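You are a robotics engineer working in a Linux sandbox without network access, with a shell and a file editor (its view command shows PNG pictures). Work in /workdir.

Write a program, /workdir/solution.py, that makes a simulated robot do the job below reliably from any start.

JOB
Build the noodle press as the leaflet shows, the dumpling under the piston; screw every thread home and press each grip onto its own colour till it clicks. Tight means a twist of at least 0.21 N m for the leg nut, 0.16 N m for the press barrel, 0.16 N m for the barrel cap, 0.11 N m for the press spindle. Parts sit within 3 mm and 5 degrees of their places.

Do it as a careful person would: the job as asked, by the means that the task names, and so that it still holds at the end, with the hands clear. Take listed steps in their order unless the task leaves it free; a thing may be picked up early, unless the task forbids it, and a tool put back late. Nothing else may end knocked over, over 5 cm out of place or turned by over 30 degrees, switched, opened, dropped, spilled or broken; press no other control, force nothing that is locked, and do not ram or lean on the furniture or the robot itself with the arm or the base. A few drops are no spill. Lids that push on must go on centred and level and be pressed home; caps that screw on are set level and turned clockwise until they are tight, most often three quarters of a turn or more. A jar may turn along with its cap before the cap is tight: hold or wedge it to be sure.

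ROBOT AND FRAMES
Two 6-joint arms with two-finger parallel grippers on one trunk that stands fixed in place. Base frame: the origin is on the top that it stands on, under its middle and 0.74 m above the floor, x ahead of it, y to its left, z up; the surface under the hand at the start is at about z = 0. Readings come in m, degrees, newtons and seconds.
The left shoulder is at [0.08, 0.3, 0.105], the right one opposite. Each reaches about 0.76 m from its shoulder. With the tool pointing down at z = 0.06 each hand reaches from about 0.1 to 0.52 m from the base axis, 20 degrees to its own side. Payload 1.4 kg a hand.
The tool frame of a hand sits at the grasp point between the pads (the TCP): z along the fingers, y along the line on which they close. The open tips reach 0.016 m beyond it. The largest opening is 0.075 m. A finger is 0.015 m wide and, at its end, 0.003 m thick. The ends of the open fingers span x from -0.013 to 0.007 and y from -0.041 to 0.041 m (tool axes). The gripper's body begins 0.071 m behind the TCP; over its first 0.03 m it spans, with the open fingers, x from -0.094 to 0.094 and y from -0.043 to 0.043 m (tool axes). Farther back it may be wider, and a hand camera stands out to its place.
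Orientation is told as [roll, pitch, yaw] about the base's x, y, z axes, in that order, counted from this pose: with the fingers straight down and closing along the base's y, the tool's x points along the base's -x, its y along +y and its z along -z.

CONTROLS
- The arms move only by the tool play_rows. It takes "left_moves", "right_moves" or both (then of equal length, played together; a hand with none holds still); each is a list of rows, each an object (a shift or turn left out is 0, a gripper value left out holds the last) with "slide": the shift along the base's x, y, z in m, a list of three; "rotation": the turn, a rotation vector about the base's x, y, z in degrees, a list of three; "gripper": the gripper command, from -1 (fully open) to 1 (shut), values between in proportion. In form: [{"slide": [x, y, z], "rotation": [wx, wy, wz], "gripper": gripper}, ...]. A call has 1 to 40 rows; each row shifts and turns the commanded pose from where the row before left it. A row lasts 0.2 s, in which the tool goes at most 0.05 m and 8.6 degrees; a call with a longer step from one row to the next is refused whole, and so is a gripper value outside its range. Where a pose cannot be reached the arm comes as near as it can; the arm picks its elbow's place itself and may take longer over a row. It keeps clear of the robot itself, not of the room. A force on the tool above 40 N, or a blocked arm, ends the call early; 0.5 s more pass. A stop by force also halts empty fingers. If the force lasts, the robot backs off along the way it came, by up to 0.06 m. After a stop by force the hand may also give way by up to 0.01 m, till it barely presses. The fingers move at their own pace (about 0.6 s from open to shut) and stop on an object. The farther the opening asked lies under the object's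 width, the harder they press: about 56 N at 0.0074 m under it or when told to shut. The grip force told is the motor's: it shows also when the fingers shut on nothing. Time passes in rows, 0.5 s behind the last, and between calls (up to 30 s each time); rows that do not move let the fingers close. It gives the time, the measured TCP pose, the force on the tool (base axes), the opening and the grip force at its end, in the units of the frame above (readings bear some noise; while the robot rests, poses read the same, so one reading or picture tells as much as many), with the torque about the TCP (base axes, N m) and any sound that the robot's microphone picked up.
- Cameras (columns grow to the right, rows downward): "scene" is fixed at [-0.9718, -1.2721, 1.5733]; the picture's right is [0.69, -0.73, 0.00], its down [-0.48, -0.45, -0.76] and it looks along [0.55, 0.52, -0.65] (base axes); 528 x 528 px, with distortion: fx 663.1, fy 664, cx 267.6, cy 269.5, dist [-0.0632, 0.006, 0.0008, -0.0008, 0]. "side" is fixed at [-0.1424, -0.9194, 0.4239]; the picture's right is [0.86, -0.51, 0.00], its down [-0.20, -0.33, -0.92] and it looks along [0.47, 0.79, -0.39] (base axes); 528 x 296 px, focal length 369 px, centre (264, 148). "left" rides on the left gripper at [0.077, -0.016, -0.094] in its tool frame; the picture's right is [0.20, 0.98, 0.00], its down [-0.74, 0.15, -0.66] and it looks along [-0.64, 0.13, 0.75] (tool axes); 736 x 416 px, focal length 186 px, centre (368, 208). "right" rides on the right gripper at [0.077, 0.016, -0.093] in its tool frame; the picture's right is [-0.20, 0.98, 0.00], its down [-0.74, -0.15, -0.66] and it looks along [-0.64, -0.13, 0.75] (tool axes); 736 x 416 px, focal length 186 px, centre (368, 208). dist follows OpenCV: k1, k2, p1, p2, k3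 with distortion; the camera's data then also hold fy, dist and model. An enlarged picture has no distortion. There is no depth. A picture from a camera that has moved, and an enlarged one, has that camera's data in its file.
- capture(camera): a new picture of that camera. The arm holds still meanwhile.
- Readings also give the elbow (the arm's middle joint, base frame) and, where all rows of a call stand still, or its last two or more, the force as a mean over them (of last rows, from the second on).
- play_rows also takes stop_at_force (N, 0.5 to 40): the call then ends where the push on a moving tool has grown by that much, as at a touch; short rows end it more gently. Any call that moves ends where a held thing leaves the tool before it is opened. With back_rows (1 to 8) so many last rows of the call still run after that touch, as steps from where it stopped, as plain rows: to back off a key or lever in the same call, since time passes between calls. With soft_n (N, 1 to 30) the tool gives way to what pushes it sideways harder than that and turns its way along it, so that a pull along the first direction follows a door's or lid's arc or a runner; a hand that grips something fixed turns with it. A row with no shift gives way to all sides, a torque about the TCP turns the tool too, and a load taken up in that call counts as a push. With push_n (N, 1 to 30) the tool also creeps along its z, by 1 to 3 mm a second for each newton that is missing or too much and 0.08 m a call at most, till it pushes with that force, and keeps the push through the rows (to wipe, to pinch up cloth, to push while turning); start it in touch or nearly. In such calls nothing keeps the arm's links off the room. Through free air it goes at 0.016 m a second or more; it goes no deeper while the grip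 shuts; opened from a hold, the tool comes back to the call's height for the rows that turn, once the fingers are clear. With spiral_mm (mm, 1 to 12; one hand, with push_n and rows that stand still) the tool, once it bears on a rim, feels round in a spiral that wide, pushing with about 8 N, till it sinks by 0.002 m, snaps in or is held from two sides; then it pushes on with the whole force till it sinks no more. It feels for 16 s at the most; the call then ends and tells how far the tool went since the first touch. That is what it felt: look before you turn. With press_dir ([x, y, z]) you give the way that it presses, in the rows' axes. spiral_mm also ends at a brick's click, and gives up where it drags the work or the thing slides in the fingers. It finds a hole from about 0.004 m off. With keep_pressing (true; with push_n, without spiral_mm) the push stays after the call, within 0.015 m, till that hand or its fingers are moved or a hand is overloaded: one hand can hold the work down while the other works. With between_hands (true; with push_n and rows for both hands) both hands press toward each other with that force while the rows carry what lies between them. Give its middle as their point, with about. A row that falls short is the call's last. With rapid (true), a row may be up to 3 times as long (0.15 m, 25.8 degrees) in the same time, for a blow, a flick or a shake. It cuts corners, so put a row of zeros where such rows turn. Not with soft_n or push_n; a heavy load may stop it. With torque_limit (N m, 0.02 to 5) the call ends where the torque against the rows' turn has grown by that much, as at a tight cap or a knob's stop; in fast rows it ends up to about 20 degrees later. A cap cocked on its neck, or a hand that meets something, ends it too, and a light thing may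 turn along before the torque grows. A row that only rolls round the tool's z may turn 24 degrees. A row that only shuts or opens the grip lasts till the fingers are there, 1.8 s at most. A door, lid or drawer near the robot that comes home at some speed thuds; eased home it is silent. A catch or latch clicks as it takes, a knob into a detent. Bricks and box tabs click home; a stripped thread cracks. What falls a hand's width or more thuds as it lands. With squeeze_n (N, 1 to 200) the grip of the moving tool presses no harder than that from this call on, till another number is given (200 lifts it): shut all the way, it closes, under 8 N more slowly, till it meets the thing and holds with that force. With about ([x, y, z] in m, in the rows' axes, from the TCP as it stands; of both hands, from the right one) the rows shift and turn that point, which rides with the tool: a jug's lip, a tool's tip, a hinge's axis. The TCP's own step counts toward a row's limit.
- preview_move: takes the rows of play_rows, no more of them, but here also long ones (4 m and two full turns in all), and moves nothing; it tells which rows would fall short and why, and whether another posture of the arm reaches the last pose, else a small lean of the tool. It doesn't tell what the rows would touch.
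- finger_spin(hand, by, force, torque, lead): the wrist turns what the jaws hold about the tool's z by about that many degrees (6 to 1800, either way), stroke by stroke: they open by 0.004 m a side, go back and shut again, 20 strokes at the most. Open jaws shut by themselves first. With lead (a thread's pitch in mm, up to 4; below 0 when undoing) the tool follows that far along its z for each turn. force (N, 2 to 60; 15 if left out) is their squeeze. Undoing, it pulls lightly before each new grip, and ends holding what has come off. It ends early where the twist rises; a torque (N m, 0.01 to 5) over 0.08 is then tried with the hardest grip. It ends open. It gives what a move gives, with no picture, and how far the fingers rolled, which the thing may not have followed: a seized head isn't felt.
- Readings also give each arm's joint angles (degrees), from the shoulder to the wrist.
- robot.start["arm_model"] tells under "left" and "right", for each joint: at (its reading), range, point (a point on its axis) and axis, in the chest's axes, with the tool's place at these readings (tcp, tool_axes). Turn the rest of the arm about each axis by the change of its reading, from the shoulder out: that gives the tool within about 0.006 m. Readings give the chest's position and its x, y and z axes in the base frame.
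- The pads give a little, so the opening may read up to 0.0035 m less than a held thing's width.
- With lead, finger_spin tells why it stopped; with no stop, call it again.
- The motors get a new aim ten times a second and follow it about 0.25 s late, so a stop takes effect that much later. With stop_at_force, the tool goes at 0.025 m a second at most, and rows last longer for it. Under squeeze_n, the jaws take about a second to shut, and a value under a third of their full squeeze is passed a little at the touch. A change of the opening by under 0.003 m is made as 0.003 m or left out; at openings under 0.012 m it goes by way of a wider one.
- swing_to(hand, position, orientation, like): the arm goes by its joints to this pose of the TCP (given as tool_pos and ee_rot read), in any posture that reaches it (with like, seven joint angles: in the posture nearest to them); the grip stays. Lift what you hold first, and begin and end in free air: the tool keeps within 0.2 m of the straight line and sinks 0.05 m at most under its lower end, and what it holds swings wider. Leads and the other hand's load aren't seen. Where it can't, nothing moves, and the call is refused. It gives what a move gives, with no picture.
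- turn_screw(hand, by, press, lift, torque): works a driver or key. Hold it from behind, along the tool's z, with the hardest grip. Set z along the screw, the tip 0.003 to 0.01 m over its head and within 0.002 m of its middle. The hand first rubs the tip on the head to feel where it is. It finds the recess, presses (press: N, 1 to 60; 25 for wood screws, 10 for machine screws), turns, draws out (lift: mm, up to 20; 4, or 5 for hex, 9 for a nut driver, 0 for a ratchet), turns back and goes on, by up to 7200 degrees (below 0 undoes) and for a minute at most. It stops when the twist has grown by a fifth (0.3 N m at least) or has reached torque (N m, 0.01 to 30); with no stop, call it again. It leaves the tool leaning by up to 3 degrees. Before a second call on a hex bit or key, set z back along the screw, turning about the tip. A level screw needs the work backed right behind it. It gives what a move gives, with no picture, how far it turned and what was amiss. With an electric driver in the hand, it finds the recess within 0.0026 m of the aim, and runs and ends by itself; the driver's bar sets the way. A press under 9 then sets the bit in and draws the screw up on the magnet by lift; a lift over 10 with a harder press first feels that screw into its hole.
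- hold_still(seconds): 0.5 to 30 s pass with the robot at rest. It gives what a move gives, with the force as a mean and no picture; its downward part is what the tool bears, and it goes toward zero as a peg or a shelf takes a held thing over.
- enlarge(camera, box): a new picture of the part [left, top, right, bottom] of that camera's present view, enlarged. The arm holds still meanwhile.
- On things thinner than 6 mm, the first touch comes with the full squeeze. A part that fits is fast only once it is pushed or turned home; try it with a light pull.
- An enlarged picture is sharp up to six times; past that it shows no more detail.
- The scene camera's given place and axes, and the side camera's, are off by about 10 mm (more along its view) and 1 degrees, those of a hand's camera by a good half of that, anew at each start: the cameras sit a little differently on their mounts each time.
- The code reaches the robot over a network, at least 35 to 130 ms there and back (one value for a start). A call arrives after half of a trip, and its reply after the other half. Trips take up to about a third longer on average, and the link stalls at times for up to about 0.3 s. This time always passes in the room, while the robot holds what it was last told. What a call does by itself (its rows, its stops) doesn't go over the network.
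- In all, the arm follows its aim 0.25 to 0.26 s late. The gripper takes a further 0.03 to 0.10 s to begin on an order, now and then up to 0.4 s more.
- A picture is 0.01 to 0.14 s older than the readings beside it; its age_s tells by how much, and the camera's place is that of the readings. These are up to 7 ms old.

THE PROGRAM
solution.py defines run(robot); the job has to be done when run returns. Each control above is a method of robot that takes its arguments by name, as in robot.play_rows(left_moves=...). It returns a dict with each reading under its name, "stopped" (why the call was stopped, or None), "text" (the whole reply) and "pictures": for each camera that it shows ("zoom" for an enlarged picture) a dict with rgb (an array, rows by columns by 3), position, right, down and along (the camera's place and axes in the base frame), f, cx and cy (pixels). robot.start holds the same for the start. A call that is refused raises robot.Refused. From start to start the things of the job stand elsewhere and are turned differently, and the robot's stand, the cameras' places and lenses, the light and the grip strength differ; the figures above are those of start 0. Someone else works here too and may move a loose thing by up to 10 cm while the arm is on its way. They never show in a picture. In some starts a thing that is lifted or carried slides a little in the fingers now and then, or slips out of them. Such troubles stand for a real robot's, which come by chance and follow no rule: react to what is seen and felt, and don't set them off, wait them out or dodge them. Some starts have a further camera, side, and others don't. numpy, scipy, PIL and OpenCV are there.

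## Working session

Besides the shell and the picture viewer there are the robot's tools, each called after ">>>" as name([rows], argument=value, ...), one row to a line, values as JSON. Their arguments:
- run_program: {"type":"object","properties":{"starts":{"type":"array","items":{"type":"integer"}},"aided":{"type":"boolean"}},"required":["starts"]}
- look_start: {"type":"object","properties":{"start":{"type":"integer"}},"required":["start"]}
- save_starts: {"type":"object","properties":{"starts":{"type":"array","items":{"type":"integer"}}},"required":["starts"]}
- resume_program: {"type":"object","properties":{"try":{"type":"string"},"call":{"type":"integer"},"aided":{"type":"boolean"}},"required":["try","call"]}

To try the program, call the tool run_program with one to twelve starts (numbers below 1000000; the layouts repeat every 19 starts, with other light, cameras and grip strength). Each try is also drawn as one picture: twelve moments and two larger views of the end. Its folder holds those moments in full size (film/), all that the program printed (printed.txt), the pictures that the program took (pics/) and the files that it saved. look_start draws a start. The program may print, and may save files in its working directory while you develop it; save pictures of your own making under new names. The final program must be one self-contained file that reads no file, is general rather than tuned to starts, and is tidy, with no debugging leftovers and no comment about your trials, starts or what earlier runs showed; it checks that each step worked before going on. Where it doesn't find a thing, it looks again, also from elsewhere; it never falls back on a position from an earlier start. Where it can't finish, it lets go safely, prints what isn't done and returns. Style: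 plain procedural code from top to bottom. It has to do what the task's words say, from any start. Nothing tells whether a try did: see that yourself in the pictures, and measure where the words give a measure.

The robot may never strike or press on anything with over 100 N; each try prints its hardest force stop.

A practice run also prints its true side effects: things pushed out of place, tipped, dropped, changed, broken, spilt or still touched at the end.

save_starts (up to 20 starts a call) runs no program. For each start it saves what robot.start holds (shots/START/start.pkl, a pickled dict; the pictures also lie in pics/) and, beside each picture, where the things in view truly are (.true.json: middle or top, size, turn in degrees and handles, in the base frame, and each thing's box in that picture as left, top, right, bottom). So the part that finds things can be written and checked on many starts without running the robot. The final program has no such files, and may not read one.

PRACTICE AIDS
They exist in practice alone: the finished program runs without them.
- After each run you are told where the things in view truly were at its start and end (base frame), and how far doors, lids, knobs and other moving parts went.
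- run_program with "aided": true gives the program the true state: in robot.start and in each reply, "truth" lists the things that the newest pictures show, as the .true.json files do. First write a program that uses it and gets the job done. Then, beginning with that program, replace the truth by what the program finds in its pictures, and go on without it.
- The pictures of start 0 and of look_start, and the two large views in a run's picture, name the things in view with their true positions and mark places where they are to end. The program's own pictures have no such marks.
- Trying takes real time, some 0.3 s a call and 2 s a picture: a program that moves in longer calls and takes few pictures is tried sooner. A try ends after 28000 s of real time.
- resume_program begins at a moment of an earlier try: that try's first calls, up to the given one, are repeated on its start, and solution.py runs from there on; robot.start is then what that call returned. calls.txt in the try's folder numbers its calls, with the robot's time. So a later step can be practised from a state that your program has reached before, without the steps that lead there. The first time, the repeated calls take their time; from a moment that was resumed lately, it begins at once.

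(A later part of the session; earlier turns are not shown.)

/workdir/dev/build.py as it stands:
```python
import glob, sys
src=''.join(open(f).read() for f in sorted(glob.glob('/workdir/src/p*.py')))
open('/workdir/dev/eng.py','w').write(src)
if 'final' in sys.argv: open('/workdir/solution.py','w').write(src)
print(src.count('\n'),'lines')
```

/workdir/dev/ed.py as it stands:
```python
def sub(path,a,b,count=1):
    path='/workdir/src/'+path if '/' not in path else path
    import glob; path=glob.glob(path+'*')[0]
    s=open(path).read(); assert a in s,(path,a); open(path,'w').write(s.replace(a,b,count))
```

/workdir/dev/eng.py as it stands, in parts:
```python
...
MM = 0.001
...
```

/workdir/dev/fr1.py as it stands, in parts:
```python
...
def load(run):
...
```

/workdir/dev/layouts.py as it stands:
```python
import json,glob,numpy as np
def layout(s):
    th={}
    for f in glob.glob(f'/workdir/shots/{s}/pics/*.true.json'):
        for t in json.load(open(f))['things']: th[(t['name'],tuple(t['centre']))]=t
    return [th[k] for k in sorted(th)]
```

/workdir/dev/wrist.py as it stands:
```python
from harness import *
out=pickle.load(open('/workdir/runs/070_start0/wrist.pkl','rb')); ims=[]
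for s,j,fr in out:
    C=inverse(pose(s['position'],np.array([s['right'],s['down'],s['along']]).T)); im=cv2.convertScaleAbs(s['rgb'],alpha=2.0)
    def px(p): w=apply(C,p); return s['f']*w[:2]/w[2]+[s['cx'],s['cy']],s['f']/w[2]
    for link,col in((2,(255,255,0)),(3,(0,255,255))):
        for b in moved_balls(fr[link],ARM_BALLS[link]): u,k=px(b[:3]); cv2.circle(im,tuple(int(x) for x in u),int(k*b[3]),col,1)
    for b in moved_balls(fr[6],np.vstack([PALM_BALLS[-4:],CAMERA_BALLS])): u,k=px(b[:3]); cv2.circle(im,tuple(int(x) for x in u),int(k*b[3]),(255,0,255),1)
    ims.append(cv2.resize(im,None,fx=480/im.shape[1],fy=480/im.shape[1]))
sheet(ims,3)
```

```bash
cd /workdir; cat dev/harness.py; cat dev/plantest.py; cat dev/ed.py; PYTHONPATH=dev python - <<E
from ed import sub
sub('p2','3: np.array([(0, 0, -40, 42), (20, 0, -74, 42), (-20, 0, -74, 42)]) * MM,','3: np.array([(0, 0, -40, 42), (40, 0, -30, 36)] + [(x, 0, -74, 42) for x in (-20, 20, 50, 78)]) * MM,')
E
python dev/build.py; cd dev; python wrist.py
```

```text
import sys, time, pickle, traceback, os
from dbg import *
import eng
H={'n':0,'log':[],'truth':{},'t0':time.time(),'verbose':False,'last':None}
_order=eng.order
def order(control,**kw):
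    t=time.time()
    H['n']+=1
    try: r=_order(control,**kw)
    except Trouble: print('   [%d] TROUBLE in order'%H['n']); raise
    H['wait']=H.get('wait',0)+time.time()-t
    if r.get('truth'): H['truth']=r['truth']
    d={k:v for k,v in r.items() if k not in('pictures',)}
    d['pictures']={c:{a:b for a,b in p.items() if a!='rgb'} for c,p in r.get('pictures',{}).items()}
    H['log'].append((H['n'],control,kw,d))
    if 'left_tool_pos' in r: H['last']=r
    extra=[l for l in r.get('text','').split('\n') if l and not l.startswith(('left_','right_','chest','t:','left joints','right joints','truth','stops so far','hardest press'))] if control not in('capture','enlarge','preview_move') else []
    if extra: print('   [%d] %s'%(H['n'],' | '.join(extra)[:200]))
    return r
eng.order=order
def state(): return dict(belief=belief,parts=list(parts),arms=arms,rig={k:v for k,v in rig.items() if k!='robot'},n=H['n'])
def checkpoint(label):
    pickle.dump(state(),open('ck_%d.pkl'%H['n'],'wb'))
    print('== [%d] %s  sim %.0f real %.0f (waiting %.0f)'%(H['n'],label,H['last']['t'] if H['last'] else 0,time.time()-H['t0'],H.get('wait',0)))
def restore(run,n,robot=None):
    import glob
    s=pickle.load(open(glob.glob(f'/workdir/runs/{run}*/ck_{n}.pkl')[0],'rb'))
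    belief.update(s['belief']); parts.clear(); parts.update({k:SHAPES[kind_of(k)] for k in s['parts']})
    for k in SIDES: arms[k].clear(); arms[k].update(s['arms'][k])
    rig.update(s['rig']); rig['robot']=robot; H['n']=s['n']
    rig.setdefault('last seen',{}); rig.setdefault('taken from',{}); rig.setdefault('base astray',False); rig.setdefault('unrest',0); rig.setdefault('done',[]); rig.setdefault('mat',np.zeros((0,3)))
    if robot is not None and 'told' not in arms['left']: note_reading(robot.start); [start_afresh(s) for s in SIDES]
    if robot is not None: note_reading(robot.start); H['last']=robot.start; H['truth']=robot.start.get('truth',[])
    if 'mount 1' not in parts:
        add_part("pole", pose(-ROOT["left"]), FIXED, "left root")
        for number, side in enumerate(SIDES, 1): add_part(f"mount {number}", raised(-ROOT[side][2]), FIXED, side + " root")
def dump(): pickle.dump(H['log'],open('log.pkl','wb'))
def gauge(tr):
    """world <- truth transform from matched parts"""
    A=[];B=[]
    for n in('base','dish','plate','barrel','cap','spindle','die','piston'):
        if n in parts and n in tr: A.append(tr[n][:2,3]); B.append(where(n)[:2,3])
    A=np.array(A);B=np.array(B)
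    k=length(A-B-(A-B)[0])<.04; A=A[k];B=B[k]
    a=A-A.mean(0);b=B-B.mean(0); ang=np.arctan2((a[:,0]*b[:,1]-a[:,1]*b[:,0]).sum(),(a*b).sum()+1e-9)
    return pose([*B.mean(0),0])@spin(2,ang)@pose([*-A.mean(0),0])
def compare(truth):
    tr=truth_poses(truth); G=gauge(tr); print('  gauge',mmdeg(twist_of(G))[[0,1,5]],end=' '); errs=[]
    for n,T in tr.items():
        c=[m for m in parts if kind_of(m)==kind_of(n)]; T=G@T
        if not c: continue
        ax=SHAPES[kind_of(n)]['middle']*[0,0,1]; mid=apply(T,ax); m=min(c,key=lambda m:length(apply(where(m),ax)-mid)); d=(apply(where(m),ax)-mid)/MM
        if length(d)>4: print('OFF',n,d.round(0),end='; ')
        else: errs.append(length(d))
    print('median %.1f'%np.median(errs),'missing:',[n for n in LOOSE_PARTS+('leaflet','spindle') if n not in parts])
def guard(work):
    def run(robot):
        try: work(robot)
        except Exception: traceback.print_exc(file=sys.stdout)
        finally: checkpoint('end'); dump()
    return run
def save(pic,name,**kw): cv2.imwrite(name+'.png',overlay(pic,**kw)[:,:,::-1])
PICS=[]
_track_all=eng.track_all
def track_all(picture,first=()):
    r=_track_all(picture,first)
    if H.get('show'):
        open('matches.txt','a').write('[%d] '%H['n']+' '.join('%s %.2f'%(k,v) for k,v in r.items() if v is not None)+'\n')
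        st=state(); st['belief']=belief|{'cover':belief['cover'].astype(np.float32)}
        pickle.dump((st,{'rgb':cv2.imencode('.jpg',picture['rgb'],[cv2.IMWRITE_JPEG_QUALITY,97])[1],'f':picture['f'],'cx':picture['centre'][0]+.5,'cy':picture['centre'][1]+.5},picture['side']),open('s%04d.pkl'%H['n'],'wb'))
    return r
eng.track_all=track_all
def tell(label,side,name=None,frame=None):
    r=H['last']
    print('[%d] t%.0f %s'%(H['n'],r['t'],label),'F',np.round(r.get(side+'_mean force',r[side+'_wrist_force']),1),'T',np.round(r[side+'_ft_torque'],2),'gap %.1f/%.0fN'%(r[side+'_finger_gap']/MM,r[side+'_finger_force']),'' if name is None else mmdeg(miss_of(name,frame)).round(1))
def truth_of(word):
    return [(t['centre'],t['yaw'],t['tilt'],t['foot_top_z']) for t in H['truth'] if word in t['name']]

def snapshot(path):
    s,shot,side=pickle.load(open(path,'rb'))
    if shot['rgb'].ndim<3: shot['rgb']=cv2.imdecode(shot['rgb'],1); s['belief']['cover']=s['belief']['cover'].astype(float)+1e-11*np.eye(len(s['belief']['cover']))
    belief.update(s['belief']); parts.clear(); parts.update({k:SHAPES[kind_of(k)] for k in s['parts']})
    for k in SIDES: arms[k].clear(); arms[k].update(s['arms'][k])
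    rig.update(s['rig']); return prepare(side,shot)
import sys; sys.path.insert(0,'/workdir/dev')
from harness import *
from layouts import layout
import copy
rng=np.random.default_rng(int(os.environ.get('SEED',0)))
def setup(L):
    belief.update({"value": {}, "parent": {}, "slot": {}, "cover": np.zeros((6 * SLOTS, 6 * SLOTS))}); parts.clear()
    rig.update({"floor": 0.0, "unrest": 0.0, "done": [], "mat": np.zeros((0, 3)), "misses": {}, "last seen": {}, "taken from": {}})
    for side in SIDES:
        doubt_arm(side); arms[side].update(gap=.03,slack=np.zeros(6),joints=np.zeros(6)); note_joints(side,posture(side,-60,.22,.24,22,0))
    add_part("pole", pose(-ROOT["left"]), FIXED, "left root")
    for number, side in enumerate(SIDES, 1): add_part(f"mount {number}", raised(-ROOT[side][2]), FIXED, side + " root")
    for n,T in truth_poses(layout(L)).items(): add_part(n,T,FIXED)
    add_part('leaflet',pose([.56,where('base')[1,3],0]),FIXED)
    sp=where('spindle')[:3,3]; far=max((where('leg %d'%k)[:3,3] for k in (1,2,3)),key=lambda p:length(p-sp)); u=(far-sp)*[1,1,0]/length((far-sp)[:2])
    add_part('rack',pose((sp+u*.081)*[1,1,0])@spin(2,np.arctan2(u[1],u[0])-np.pi/2),FIXED)
    for n in ('spindle','leg 1','leg 2','leg 3'): attach(n,'rack')
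def body_room(side,tools,gap):
    fr=true_chain(side,joints_for(side,tools)); hb=moved_balls(fr[:,6],hand_balls(gap)); r=9
    for link,balls in((0,ARM_BALLS[0]),(1,ARM_BALLS[1][:3])):
        b=moved_balls(fr[:,link],balls); r=min(r,(length(hb[:,:,None,:3]-b[:,None,:,:3])-hb[:,:,None,3]-b[:,None,:,3]).min())
    return r
eng.permitted=lambda side,tools,gap: body_room(side,tools,gap)>.005
LOG=[]
def take(name,plan):
    LOG.append('%s c%.1f/%.1f t%.0f'%(plan['side'][0],plan['cost'],plan['placing'],lean(where(name)@plan['grasp']@DOWNWARD)/DEG))
    s=plan['side']; arms[s]['joints']=joints_for(s,where(name)@plan['grasp']); arms[s]['gap']=plan['width']; attach(name,s)
def hover(side,name,goals,rise,sweep=0.):
    w=reachable_goals(side,name,goals,rise,sweep)
    if not len(w): raise Trouble('hover')
    arms[side]['joints']=posture(side,-60,.22,.24,22,0); return w[0]
def set_down(side,name,frames):
    f=frames[hover(side,name,frames,.02)]; believe(name,come_to_rest(name,f),FIXED); LOG.append('down %.0f'%(lean(f)/DEG))
eng.take,eng.hover,eng.set_down=take,hover,set_down; eng.look_at_fit=lambda *a:None
def drop(name,tip,a,b):
    for _ in range(200):
        p=(a+(b-a)*rng.uniform(0,1.1)+rng.normal(size=3)*.04)*[1,1,0]
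        f=pose(p)@spin(2,rng.uniform(0,7))@on_table(name,spin(0,tip*DEG))
        pts=apply(f,np.vstack([parts[name]['corners'],np.vstack(parts[name]['edges'])[:,:3]]))
        if all(distance_to(m,apply(inverse(where(o)),pts)).min()>.001 for o,m in parts.items() if o!=name) and length(p[:2]-where('base')[:2,3])>.1: return f
def build(L,falls):
    setup(L); res=[]
    for name,holder,h in STEPS:
        if name not in parts: print('missing',name); add_part(name,pose([.3,0.6,0]),FIXED)
        seats=seats_of(name,h); home=where(name); seat=seats[0]
        for tip in ([None] if not falls else [t for t in TIPS[kind_of(name)] if not(t==180 and name in('dish','plate'))]):
            f=home if tip is None else drop(name,tip,home[:3,3],where('base')[:3,3])
            if f is None: continue
            believe(name,f,FIXED) if tip is not None or belief['parent'][name]!='rack' else 0; LOG.clear(); t=time.time()
            for s in SIDES: arms[s]['joints']=posture(s,-60,.22,.24,22,0)
            try: side,seat=bring(name,holder,seats); ok=True
            except Trouble as e: ok=False; LOG.append(str(e))
            gap=min(distance_to(m,apply(inverse(where(o))@f,parts[name]['corners'])).min() for o,m in parts.items() if o!=name)
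            if not ok or len(LOG)>1 or 'v' in sys.argv: print(L,name,tip,'OK' if ok else 'FAIL',f[:2,3].round(2),'gap %.0f'%(gap/MM),'%.0fs'%(time.time()-t),LOG,flush=True)
        believe(name,seat,FIXED,holder); rig['done'].append(name)
if __name__=='__main__':
    for L in sys.argv[2].split(','): build(int(L),sys.argv[1]=='falls')
def sub(path,a,b,count=1):
    path='/workdir/src/'+path if '/' not in path else path
    import glob; path=glob.glob(path+'*')[0]
    s=open(path).read(); assert a in s,(path,a); open(path,'w').write(s.replace(a,b,count))
2514 lines
```

View /workdir/pics/a.png

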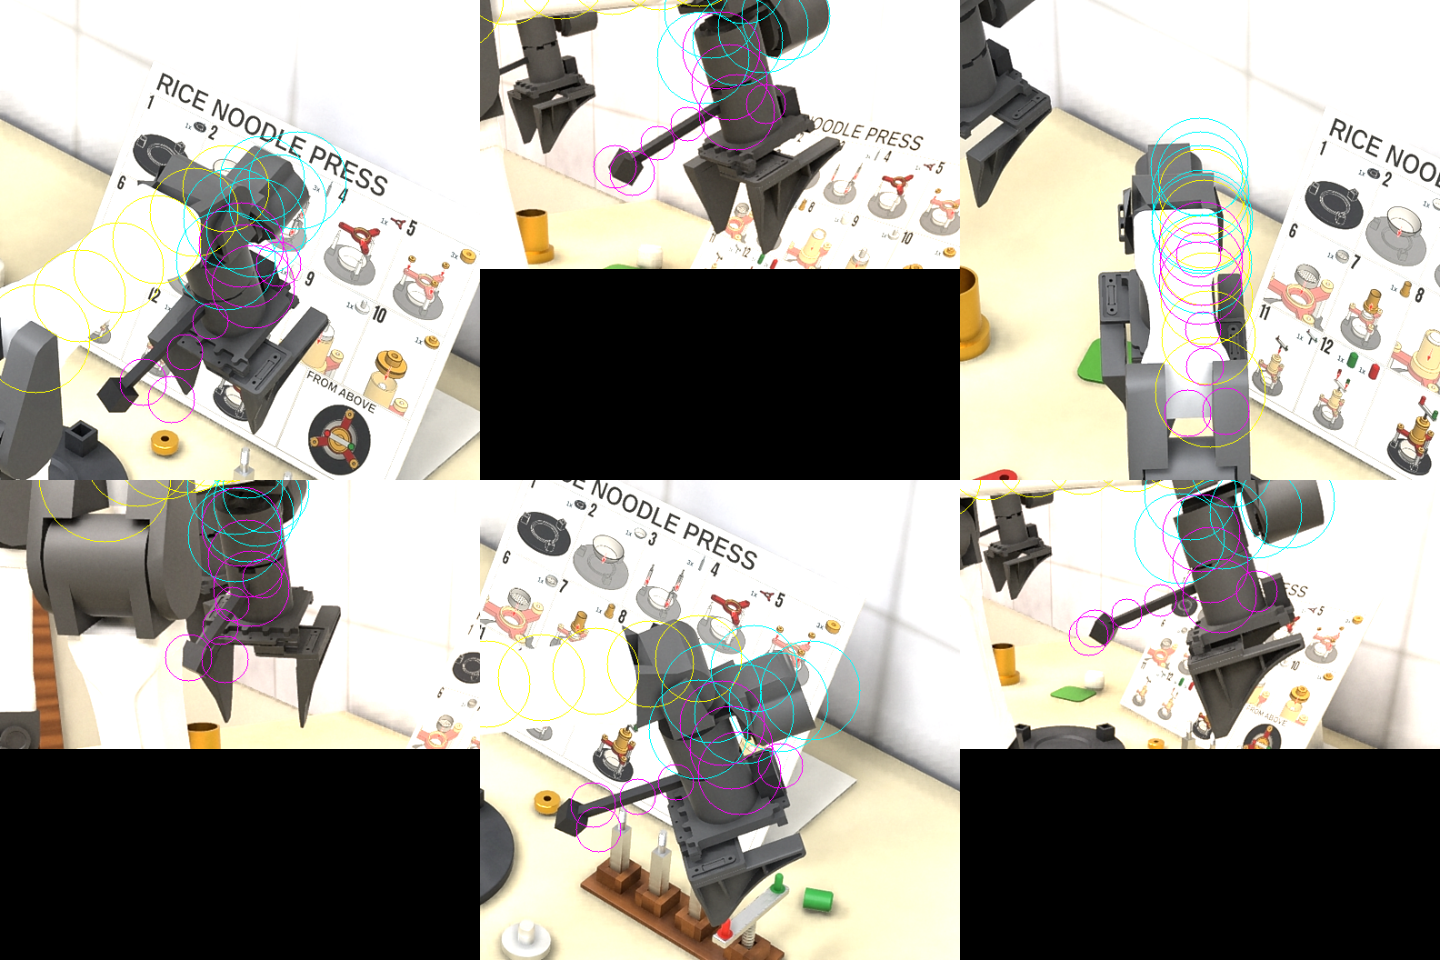

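```bash
cd /workdir; grep '^==' runs/069*/trace.txt; grep '^==' runs/066*/trace.txt | tail -3; PYTHONPATH=dev python - <<E
import pickle,glob,collections
import numpy as np
for run in ('066','069'):
    L=pickle.load(open(glob.glob(f'/workdir/runs/{run}*/log.pkl')[0],'rb'))
    c=collections.Counter(x[1] for x in L); print(c)
    rows=sum(len(x[2].get('left_moves',x[2].get('right_moves',[]))) for x in L if x[1]=='play_rows'); print('rows',rows)
E
```

```text
== [106] stock  sim 134 real 170 (waiting 134)
== [136] dish  sim 173 real 222 (waiting 180)
== [167] leg 1  sim 220 real 282 (waiting 235)
== [209] leg 2  sim 276 real 361 (waiting 307)
== [240] leg 3  sim 318 real 417 (waiting 357)
== [274] plate  sim 361 real 472 (waiting 407)
== [349] nut 1  sim 517 real 676 (waiting 602)
== [427] nut 2  sim 681 real 922 (waiting 839)
== [503] nut 3  sim 844 real 1193 (waiting 1100)
== [534] die  sim 885 real 1245 (waiting 1146)
== [716] barrel  sim 1176 real 1705 (waiting 1578)
== [751] dumpling  sim 1220 real 1750 (waiting 1618)
== [783] piston  sim 1263 real 1817 (waiting 1681)
== [842] cap  sim 1380 real 2046 (waiting 1902)
== [1003] spindle  sim 1728 real 2588 (waiting 2368)
== [1058] red grip  sim 1794 real 2686 (waiting 2459)
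== [1163] green grip  sim 1935 real 2877 (waiting 2624)
== [1166] end  sim 1944 real 2883 (waiting 2628)
== [1207] red grip  sim 1778 real 2441 (waiting 2281)
== [1322] green grip  sim 1922 real 2715 (waiting 2542)
== [1371] end  sim 1998 real 2814 (waiting 2631)
Counter({'play_rows': 988, 'enlarge': 284, 'preview_move': 53, 'capture': 45})
rows 5436
Counter({'play_rows': 823, 'enlarge': 235, 'preview_move': 58, 'capture': 50})
rows 4764
```

```bash
cd /workdir; grep -n "left the tool\|slipped" runs/0[4-6]*/trace.txt runs/0*/printed.txt 2>/dev/null | cut -c1-200 | head -40; cat dev/mc_eval.py; cat dev/mc_make.py
```

```text
runs/052_start1/trace.txt:5:   [125] stopped in row 1 (left hand): the held thing left the tool; the commanded pose is now the measured one
runs/052_start1/trace.txt:11:   [150] stopped in row 1 (left hand): the held thing left the tool; the commanded pose is now the measured one
runs/052_start1/trace.txt:16:   [172] stopped in row 1 (left hand): the held thing left the tool; the commanded pose is now the measured one
runs/052_start1/trace.txt:24:   [216] stopped in row 1 (left hand): the held thing left the tool; the commanded pose is now the measured one
runs/052_start1/trace.txt:32:   [259] stopped in row 1 (left hand): the held thing left the tool; the commanded pose is now the measured one
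runs/052_start1/trace.txt:41:   [301] stopped in row 1 (left hand): the held thing left the tool; the commanded pose is now the measured one
runs/052_start1/trace.txt:47:   [326] stopped in row 1 (left hand): the held thing left the tool; the commanded pose is now the measured one
runs/052_start1/trace.txt:51:   [351] stopped in row 1 (left hand): the held thing left the tool; the commanded pose is now the measured one
runs/052_start1/trace.txt:57:   [373] stopped in row 1 (left hand): the held thing left the tool; the commanded pose is now the measured one
runs/053_start1/trace.txt:4:   [132] stopped in row 1 (left hand): the held thing left the tool; the commanded pose is now the measured one
runs/053_start1/trace.txt:19:   [206] stopped in row 1 (left hand): the held thing left the tool; the commanded pose is now the measured one
runs/053_start1/trace.txt:55:   [460] stopped in row 1 (left hand): the held thing left the tool; the commanded pose is now the measured one
runs/053_start1/trace.txt:64:   [506] stopped in row 1 (left hand): the held thing left the tool; the commanded pose is now the measured one
runs/054_start1/trace.txt:2:   [720] stopped in row 1 (left hand): the held thing left the tool; the commanded pose is now the measured one
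runs/061_start2/trace.txt:28:leg 3: it slipped out of the hand
runs/065_start2/trace.txt:147:   [709] stopped in row 1 (left hand): the held thing left the tool; the commanded pose is now the measured one
runs/065_start2/trace.txt:336:red grip: it slipped out of the hand
runs/066_start3/trace.txt:209:cap: it slipped out of the hand
runs/067_start4/trace.txt:31:plate: it slipped out of the hand
runs/067_start4/trace.txt:106:nut 3: it slipped out of the hand
runs/068_start5/trace.txt:74:nut 2: it slipped out of the hand
runs/012_start0/printed.txt:6:   [127] stopped: stopped in row 5 (right hand): the held thing left the tool; the commanded pose is now the measured one
runs/025_start0/printed.txt:47:   [407] stopped in row 3 (right hand): the held thing left the tool; the commanded pose is now the measured one
runs/043_start0/printed.txt:29:   [716] stopped in row 6 (right hand): the held thing left the tool; the commanded pose is now the measured one
runs/045_start0/printed.txt:22:[688] Trouble it slipped out of the hand
runs/045_start0/printed.txt:51:    raise Trouble("it slipped out of the hand")
runs/045_start0/printed.txt:52:eng.Trouble: it slipped out of the hand
runs/061_start2/printed.txt:1:leg 3: it slipped out of the hand
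runs/065_start2/printed.txt:15:red grip: it slipped out of the hand
runs/067_start4/printed.txt:2:plate: it slipped out of the hand
runs/067_start4/printed.txt:3:nut 3: it slipped out of the hand
runs/068_start5/printed.txt:2:nut 2: it slipped out of the hand
# usage: mc_eval.py seed a-b|i,j,k [v]
from mc_make import *
cases=pickle.load(open('/workdir/mc/cases_%s.pkl'%sys.argv[1],'rb'))
sel=range(*map(int,sys.argv[2].split('-'))) if '-' in sys.argv[2] else map(int,sys.argv[2].split(','))
for i in sel:
    L,k,rs,f,r,z=cases[i]; stage(L,k,rs); name,holder,h=STEPS[k]; believe(name,f,FIXED); rig['last seen'][name]=f; t=time.time(); LOG.clear(); ok=False
    for attempt in (1,2):
        rig['unrest']=.4*attempt
        for s in SIDES: arms[s]['joints']=posture(s,-60,.22,.24,22,0)
        try: eng.bring(name,holder,seats_of(name,h)); ok=True; break
        except Trouble as e:
            LOG.append(str(e))
            if belief['parent'][name] in SIDES: break
    print(i,'OK' if ok else 'FAIL','L%d'%L,name,'r%.0f z%.0f lean %.0f'%(r/MM,z/MM,lean(f)/DEG),f[:2,3].round(2),'%.0fs'%(time.time()-t),LOG,flush=True)
# usage: mc_make.py seed count  -> /workdir/mc/cases_SEED.pkl  (layout, step index, seats so far, resting pose, where)
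from plantest import *
def surface(model,step=.003):
    pts=[]
    for x,y,r0,z0,r1,z1 in model['skins']:
        for s in np.linspace(0,1,2+int(np.hypot(r1-r0,z1-z0)/step/1.5)):
            r=r0+s*(r1-r0); a=np.linspace(0,2*np.pi,3+int(2*np.pi*r/step),endpoint=False)
            pts.append(np.c_[x+r*np.cos(a),y+r*np.sin(a),np.full(len(a),z0+s*(z1-z0))])
    if model['solids']:
        pts.append(np.vstack(model['edges'])[:,:3]); c=model['corners']
        for faces in model['solids']:
            cs=c[np.abs((c@faces[:,:3].T+faces[:,3]).max(axis=1))<1e-4]
            for a in cs:
                for b in cs:
                    if length(a-b)>.03 and (np.abs(a-b)>.005).sum()==1: pts.append(np.linspace(a,b,int(length(a-b)/step)))
    p=np.vstack(pts); _,i=np.unique((p/.002).round(),axis=0,return_index=True); return p[i]
def stage(L,k,rs):
    setup(L); r=np.random.default_rng(rs)
    for name,holder,h in STEPS:
        if name not in parts: add_part(name,pose([.3,0.6,0])@on_table(name,spin(0,TIPS[kind_of(name)][0]*DEG)),FIXED)
    for name,holder,h in STEPS[:k]:
        s=seats_of(name,h); believe(name,s[r.integers(len(s))],FIXED,holder); rig['done'].append(name)
def fall(name,p,R):
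    pts=surface(parts[name]); mid=pts.mean(axis=0); pts=pts-mid
    obs=[(m,inverse(where(o)),middle_of(o)) for o,m in parts.items() if o!=name]
    rad=length(pts).max()
    def free(p,R):
        w=pts@R.T+p
        if w[:,2].min()<0: return False
        for m,inv,c in obs:
            if length(c-p)<m['radius']+rad:
                n=length(w-c)<m['radius']+.002
                if n.any() and distance_to(m,apply(inv,w[n])).min()<.0007: return False
        return True
    if not free(p,R): return None
    idle=0
    while idle<250:
        s=rng.choice([.25,.6,1.]); d=rng.normal(size=6)*s*np.r_[.0007,.0007,.0005,[.0009/rad]*3]
        if idle==0: d=np.r_[0,0,-.0012,0,0,0]
        d[2]=-abs(d[2])
        if -d[2]<.2*length(d[:2]) and rng.random()<.8: d[:2]*=.3
        if free(p+d[:3],turn(d[3:])@R):
            p=p+d[:3]; R=turn(d[3:])@R; idle=0 if d[2]<-.00004 else idle+1
        else: idle+=1
    return pose(p-R@mid,R)
if __name__=='__main__':
  seed=int(sys.argv[1]); rng=np.random.default_rng(seed); out=[]; os.makedirs('/workdir/mc',exist_ok=True)
  for i in range(int(sys.argv[2])):
    L=rng.integers(19); k=i%len(STEPS); name,holder,h=STEPS[k]; rs=rng.integers(1e6); stage(L,k,rs)
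    s=seats_of(name,h); goal=(where(holder)@s[rng.integers(len(s))])[:3,3]; home=where(name)[:3,3]
    for _ in range(20):
        p=home+(goal-home)*rng.uniform(.25,1.0)+rng.normal(size=3)*.025; p[2]=goal[2]+.06
        tip=rng.choice(TIPS[kind_of(name)]) if rng.random()<.5 and name not in('dish','plate') else (90 if 'grip' in name else 0)
        R=(spin(2,rng.uniform(0,7))@spin(0,(tip+rng.normal()*8)*DEG))[:3,:3]
        f=fall(name,p,R)
        if f is not None: break
    m=apply(inverse(where('base'))@f,parts[name]['middle']); r=length(m[:2])
    out.append((L,k,rs,f,r,m[2])); print(L,name,'r%.0f z%.0f lean %.0f'%(r/MM,m[2]/MM,lean(f)/DEG),flush=True)
    pickle.dump(out,open('/workdir/mc/cases_%d.pkl'%seed,'wb'))
```

```bash
cd /workdir; PYTHONPATH=dev python - <<E
import pickle,glob,collections
import numpy as np
for run in ('012','025','043','045','061','065','066','067','068'):
    f=glob.glob(f'/workdir/runs/{run}*/log.pkl')
    if not f: continue
    L=pickle.load(open(f[0],'rb'))
    L=[x for x in L if x[1]=='play_rows']
    for side in ('left','right'):
      for i in range(2,len(L)):
        a,b=L[i-1][3],L[i][3]
        mv=L[i][2].get(side+'_moves')
        if not mv or any('gripper' in r for r in mv): continue
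        if (a[side+'_finger_gap']>.008 and b[side+'_finger_gap']<.5*a[side+'_finger_gap']) or 'left the tool' in str(b['stopped']):
            j=i
            while j>0 and not any('gripper' in r for r in L[j][2].get(side+'_moves',[])): j-=1
            print(run,side,'grip call',L[j][0],'t',L[j][3]['t'],np.round(L[j][3][side+'_tool_pos'],3))
            for k in range(j+1,i+1):
                r=L[k][3]; print('    ',L[k][0],'t %.1f'%r['t'],'rows',len(L[k][2].get(side+'_moves',[])),np.round(r[side+'_tool_pos'],3),'gap %.1f'%(r[side+'_finger_gap']*1000),r['stopped'],r.get('heard'))
E
```

```text
012 right grip call 125 t 162.2 [ 0.375 -0.289  0.066]
     127 t 164.2 rows 5 [ 0.376 -0.29   0.104] gap 0.0 stopped in row 5 (right hand): the held thing left the tool; the commanded pose is now the measured one None
025 right grip call 384 t 518.3 [ 0.233 -0.182  0.114]
     385 t 519.7 rows 4 [ 0.234 -0.183  0.114] gap 25.8 None None
     386 t 521.1 rows 4 [ 0.234 -0.183  0.114] gap 25.8 None None
     387 t 522.5 rows 4 [ 0.234 -0.182  0.114] gap 25.8 None None
     388 t 523.9 rows 4 [ 0.233 -0.182  0.114] gap 26.0 None None
     389 t 525.2 rows 4 [ 0.233 -0.182  0.114] gap 26.4 None None
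     390 t 526.6 rows 4 [ 0.233 -0.181  0.114] gap 26.5 None None
     391 t 528.0 rows 4 [ 0.234 -0.18   0.114] gap 26.7 None None
     392 t 529.4 rows 4 [ 0.234 -0.18   0.114] gap 26.9 None None
     393 t 530.8 rows 4 [ 0.234 -0.18   0.114] gap 27.0 None None
     394 t 532.2 rows 4 [ 0.234 -0.18   0.114] gap 27.0 None None
     395 t 533.6 rows 4 [ 0.234 -0.181  0.114] gap 27.0 None None
     396 t 535.0 rows 4 [ 0.233 -0.181  0.114] gap 26.9 None None
     397 t 536.6 rows 5 [ 0.234 -0.181  0.114] gap 26.4 None None
     398 t 538.6 rows 5 [ 0.234 -0.18   0.114] gap 25.3 None None
     399 t 540.5 rows 6 [ 0.234 -0.18   0.114] gap 25.2 None None
     400 t 542.2 rows 6 [ 0.235 -0.18   0.114] gap 25.5 None None
     401 t 544.0 rows 6 [ 0.235 -0.18   0.114] gap 26.2 None None
     402 t 545.8 rows 6 [ 0.236 -0.18   0.114] gap 26.5 None None
     403 t 548.5 rows 6 [ 0.238 -0.179  0.113] gap 24.5 None None
     404 t 550.3 rows 6 [ 0.239 -0.18   0.113] gap 23.5 None None
     405 t 552.0 rows 6 [ 0.239 -0.18   0.113] gap 23.0 None None
     406 t 554.5 rows 5 [ 0.244 -0.181  0.111] gap 10.9 None None
025 right grip call 384 t 518.3 [ 0.233 -0.182  0.114]
     385 t 519.7 rows 4 [ 0.234 -0.183  0.114] gap 25.8 None None
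     386 t 521.1 rows 4 [ 0.234 -0.183  0.114] gap 25.8 None None
     387 t 522.5 rows 4 [ 0.234 -0.182  0.114] gap 25.8 None None
     388 t 523.9 rows 4 [ 0.233 -0.182  0.114] gap 26.0 None None
     389 t 525.2 rows 4 [ 0.233 -0.182  0.114] gap 26.4 None None
     390 t 526.6 rows 4 [ 0.233 -0.181  0.114] gap 26.5 None None
     391 t 528.0 rows 4 [ 0.234 -0.18   0.114] gap 26.7 None None
     392 t 529.4 rows 4 [ 0.234 -0.18   0.114] gap 26.9 None None
     393 t 530.8 rows 4 [ 0.234 -0.18   0.114] gap 27.0 None None
     394 t 532.2 rows 4 [ 0.234 -0.18   0.114] gap 27.0 None None
     395 t 533.6 rows 4 [ 0.234 -0.181  0.114] gap 27.0 None None
     396 t 535.0 rows 4 [ 0.233 -0.181  0.114] gap 26.9 None None
     397 t 536.6 rows 5 [ 0.234 -0.181  0.114] gap 26.4 None None
     398 t 538.6 rows 5 [ 0.234 -0.18   0.114] gap 25.3 None None
     399 t 540.5 rows 6 [ 0.234 -0.18   0.114] gap 25.2 None None
     400 t 542.2 rows 6 [ 0.235 -0.18   0.114] gap 25.5 None None
     401 t 544.0 rows 6 [ 0.235 -0.18   0.114] gap 26.2 None None
     402 t 545.8 rows 6 [ 0.236 -0.18   0.114] gap 26.5 None None
     403 t 548.5 rows 6 [ 0.238 -0.179  0.113] gap 24.5 None None
     404 t 550.3 rows 6 [ 0.239 -0.18   0.113] gap 23.5 None None
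     405 t 552.0 rows 6 [ 0.239 -0.18   0.113] gap 23.0 None None
     406 t 554.5 rows 5 [ 0.244 -0.181  0.111] gap 10.9 None None
     407 t 556.2 rows 5 [ 0.248 -0.182  0.111] gap 0.0 stopped in row 3 (right hand): the held thing left the tool; the commanded pose is now the measured one None
```

```bash
cd /workdir; PYTHONPATH=dev python - <<E
import pickle,glob,collections,re
import numpy as np
for run in ('045','061','065','066','067','068'):
    f=glob.glob(f'/workdir/runs/{run}*/log.pkl')
    if not f: continue
    L=pickle.load(open(f[0],'rb'))
    for i in range(1,len(L)):
        if L[i][0]-L[i-1][0]>1:
            print(run,'missing',L[i-1][0]+1)
            for x in L[max(0,i-6):i+1]:
                if x[1]!='play_rows': print('    ',x[0],x[1]); continue
                side='left' if 'left_moves' in x[2] else 'right'; r=x[3]
                print('    ',x[0],side,'t %.1f'%r['t'],'rows',len(x[2][side+'_moves']),np.round(r[side+'_tool_pos'],3),'gap %.1f'%(r[side+'_finger_gap']*1000),r['stopped'],r.get('heard'))
E
grep -h "found\|^\[.*take" runs/06[15678]*/trace.txt | grep -B1 found | cut -c1-200
```

```text
061 missing 277
     271 right t 324.9 rows 2 [ 0.426 -0.275  0.062] gap 28.5 None None
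     272 right t 325.9 rows 1 [ 0.426 -0.276  0.062] gap 13.4 None None
     273 enlarge
     274 right t 328.1 rows 5 [ 0.426 -0.275  0.103] gap 13.4 None None
     275 enlarge
     276 preview_move
     278 right t 333.7 rows 1 [ 0.268 -0.1    0.173] gap 12.0 None None
065 missing 1162
     1156 right t 1788.2 rows 4 [ 0.198 -0.102  0.245] gap 19.8 None None
     1157 right t 1789.7 rows 4 [ 0.199 -0.103  0.242] gap 19.8 None None
     1158 right t 1791.2 rows 4 [ 0.198 -0.102  0.241] gap 19.8 None None
     1159 right t 1794.2 rows 12 [ 0.206 -0.099  0.232] gap 19.8 None None
     1160 right t 1797.4 rows 12 [ 0.214 -0.094  0.226] gap 19.8 None snap
     1161 right t 1800.4 rows 12 [ 0.218 -0.091  0.219] gap 19.8 None None
     1163 right t 1802.5 rows 4 [ 0.217 -0.091  0.231] gap 19.8 None None
065 missing 1215
     1209 right t 1868.8 rows 5 [ 0.204 -0.103  0.242] gap 19.4 None None
     1210 right t 1870.3 rows 4 [ 0.203 -0.103  0.238] gap 19.4 None None
     1211 right t 1871.7 rows 4 [ 0.203 -0.102  0.237] gap 19.4 None None
     1212 right t 1874.7 rows 12 [ 0.21  -0.099  0.231] gap 19.4 None None
     1213 right t 1877.8 rows 12 [ 0.214 -0.096  0.224] gap 19.4 None None
     1214 right t 1881.3 rows 12 [ 0.213 -0.096  0.229] gap 19.4 stopped in row 12 (right hand): the arm was blocked; the commanded pose is now the measured one None
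     1216 right t 1883.0 rows 4 [ 0.214 -0.094  0.232] gap 19.4 None None
065 missing 1277
     1271 right t 1960.5 rows 5 [ 0.205 -0.102  0.255] gap 19.4 None None
     1272 right t 1962.8 rows 8 [ 0.206 -0.102  0.243] gap 19.4 None None
     1273 right t 1964.4 rows 5 [ 0.205 -0.102  0.24 ] gap 19.4 None None
     1274 right t 1967.4 rows 12 [ 0.213 -0.096  0.23 ] gap 19.4 None None
     1275 right t 1970.5 rows 12 [ 0.21  -0.099  0.168] gap 19.4 None None
     1276 right t 1973.4 rows 12 [ 0.218 -0.092  0.159] gap 19.4 None None
     1278 right t 1975.0 rows 4 [ 0.218 -0.093  0.16 ] gap 19.4 None None
065 missing 1386
     1380 right t 2051.7 rows 8 [ 0.206 -0.099  0.244] gap 19.4 None None
     1381 right t 2053.2 rows 4 [ 0.208 -0.101  0.241] gap 19.4 None None
     1382 right t 2054.6 rows 4 [ 0.208 -0.101  0.237] gap 19.4 None None
     1383 right t 2057.7 rows 12 [ 0.206 -0.102  0.176] gap 19.4 None None
     1384 right t 2060.8 rows 12 [ 0.218 -0.093  0.162] gap 19.4 None None
     1385 right t 2062.2 rows 12 [ 0.22  -0.091  0.159] gap 19.4 None None
     1387 right t 2063.8 rows 4 [ 0.219 -0.092  0.16 ] gap 19.4 None None
065 missing 1415
     1409 right t 2117.9 rows 12 [ 0.234 -0.492  0.039] gap 19.4 None None
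     1410 right t 2120.6 rows 8 [ 0.186 -0.483  0.054] gap 19.4 None None
     1411 right t 2122.0 rows 4 [ 0.159 -0.506  0.055] gap 19.4 None None
     1412 right t 2125.3 rows 13 [ 0.104 -0.512  0.05 ] gap 19.4 None None
     1413 right t 2127.9 rows 9 [ 0.205 -0.465  0.058] gap 19.4 None None
     1414 right t 2129.9 rows 7 [ 0.319 -0.361  0.036] gap 19.4 None None
     1416 right t 2134.3 rows 1 [ 0.298 -0.417  0.079] gap 12.0 None None
065 missing 1454
     1448 right t 2178.4 rows 4 [ 0.206 -0.105  0.24 ] gap 20.0 None None
     1449 right t 2179.8 rows 4 [ 0.206 -0.105  0.236] gap 20.0 None None
     1450 right t 2181.0 rows 3 [ 0.205 -0.106  0.235] gap 20.0 None None
     1451 right t 2184.1 rows 12 [ 0.204 -0.107  0.174] gap 20.0 None None
     1452 right t 2187.1 rows 12 [ 0.207 -0.104  0.114] gap 20.0 None None
     1453 right t 2189.8 rows 12 [ 0.225 -0.091  0.106] gap 20.0 None None
     1455 right t 2191.4 rows 4 [ 0.222 -0.095  0.107] gap 20.0 None None
065 missing 1549
     1543 right t 2316.8 rows 8 [ 0.204 -0.103  0.245] gap 19.8 None None
     1544 right t 2318.3 rows 4 [ 0.202 -0.101  0.241] gap 19.8 None None
     1545 right t 2319.7 rows 4 [ 0.202 -0.1    0.237] gap 19.8 None None
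     1546 right t 2322.8 rows 12 [ 0.2   -0.101  0.177] gap 19.8 None None
     1547 right t 2325.8 rows 12 [ 0.2   -0.102  0.104] gap 19.8 None None
     1548 right t 2327.2 rows 12 [ 0.199 -0.102  0.09 ] gap 19.8 None None
     1550 right t 2328.8 rows 4 [ 0.199 -0.101  0.106] gap 19.8 None None
066 missing 750
     744 enlarge
     745 right t 1083.3 rows 5 [ 0.342 -0.237  0.179] gap 73.2 None None
     746 right t 1084.3 rows 2 [ 0.342 -0.237  0.178] gap 73.2 None None
     747 right t 1085.2 rows 2 [ 0.342 -0.238  0.179] gap 73.2 None None
     748 right t 1086.7 rows 1 [ 0.342 -0.238  0.178] gap 60.8 None None
     749 enlarge
     751 right t 1089.6 rows 1 [ 0.342 -0.237  0.218] gap 12.0 None None
067 missing 229
     223 enlarge
     224 right t 302.0 rows 3 [0.304 0.088 0.034] gap 75.0 None None
     225 right t 303.6 rows 1 [0.304 0.088 0.034] gap 62.6 None None
     226 enlarge
     227 right t 305.8 rows 5 [0.304 0.085 0.056] gap 62.6 None None
     228 enlarge
     230 right t 311.0 rows 1 [ 0.352 -0.072  0.161] gap 12.0 None None
067 missing 421
     415 right t 663.0 rows 3 [ 0.15  -0.548  0.022] gap 41.6 None None
     416 right t 664.0 rows 2 [ 0.149 -0.547  0.023] gap 41.6 None None
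     417 right t 665.1 rows 1 [ 0.148 -0.546  0.023] gap 26.8 None None
     418 enlarge
     419 right t 666.9 rows 4 [ 0.149 -0.546  0.049] gap 26.8 None None
     420 enlarge
     422 right t 671.7 rows 1 [ 0.336 -0.464  0.11 ] gap 12.0 None None
068 missing 354
     348 right t 537.9 rows 3 [ 0.321 -0.322  0.017] gap 40.8 None None
     349 right t 538.9 rows 2 [ 0.32  -0.322  0.016] gap 40.8 None None
     350 right t 540.0 rows 1 [ 0.32  -0.322  0.016] gap 26.0 None None
     351 enlarge
     352 right t 541.9 rows 4 [ 0.318 -0.321  0.04 ] gap 26.0 None None
     353 enlarge
     355 right t 546.6 rows 1 [ 0.39  -0.239  0.135] gap 12.0 None None
[260 t312] take leg 3 right cost 0.74 placing 0.47 tilt 15 [ 0.423 -0.276  0.005]
[284 t337] found leg 3 [ 0.273 -0.134  0.007] lean 86 [([0.253, -0.171], -131.0, 90, 0.0)]
--
[317 t360] take leg 3 right cost 5.53 placing 2.77 tilt 45 [ 0.273 -0.134  0.007]
leg 3: no grasp was found
leg 3: no grasp was found
leg 3: no grasp was found
leg 3: no grasp was found
leg 3: no grasp was found
leg 3: no grasp was found
--
[1358 t2022] take red grip right cost 1.57 placing 0.51 tilt 75 [ 0.278 -0.288  0.01 ]
[1425 t2144] found red grip [ 0.303 -0.415  0.012] lean 92 [([0.298, -0.425], 140.0, 90, -0.003)]
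--
[737 t1075] take cap right cost 1.75 placing 1.30 tilt 30 [ 0.343 -0.24   0.167]
[754 t1093] found cap [ 0.342 -0.239  0.167] lean 0 [([0.344, -0.235], -26.0, 0, 0.167)]
--
[1034 t1568] take red grip right cost 0.69 placing 0.24 tilt 75 [ 0.193 -0.063  0.01 ]
[1123 t1670] found red grip [ 0.151 -0.562  0.013] lean 89 [([0.159, -0.545], -15.0, 90, -0.003)]
--
[214 t289] take plate right cost 1.24 placing 0.66 tilt 15 [ 0.299  0.09  -0.   ]
[237 t318] found plate [ 0.339 -0.02   0.013] lean 20 [([0.328, -0.018], 63.0, 21, -0.024)]
--
[406 t650] take nut 3 right cost 0.77 placing 0.55 tilt 15 [ 0.142 -0.541  0.   ]
[481 t735] found nut 3 [ 0.408 -0.41   0.036] lean 100 []
[485 t741] take nut 3 right cost 1.99 placing 0.96 tilt 113 [ 0.408 -0.41   0.036]
[564 t840] found nut 3 [ 0.409 -0.379  0.029] lean 74 []
--
[338 t524] take nut 2 right cost 0.68 placing 0.45 tilt 15 [ 0.318 -0.323 -0.   ]
[362 t553] found nut 2 [ 0.396 -0.264  0.015] lean 180 [([0.4, -0.263], -176.0, 180, 0.0)]
nut 2: no grasp was found
nut 2: no grasp was found
nut 2: no grasp was found
nut 2: no grasp was found
```

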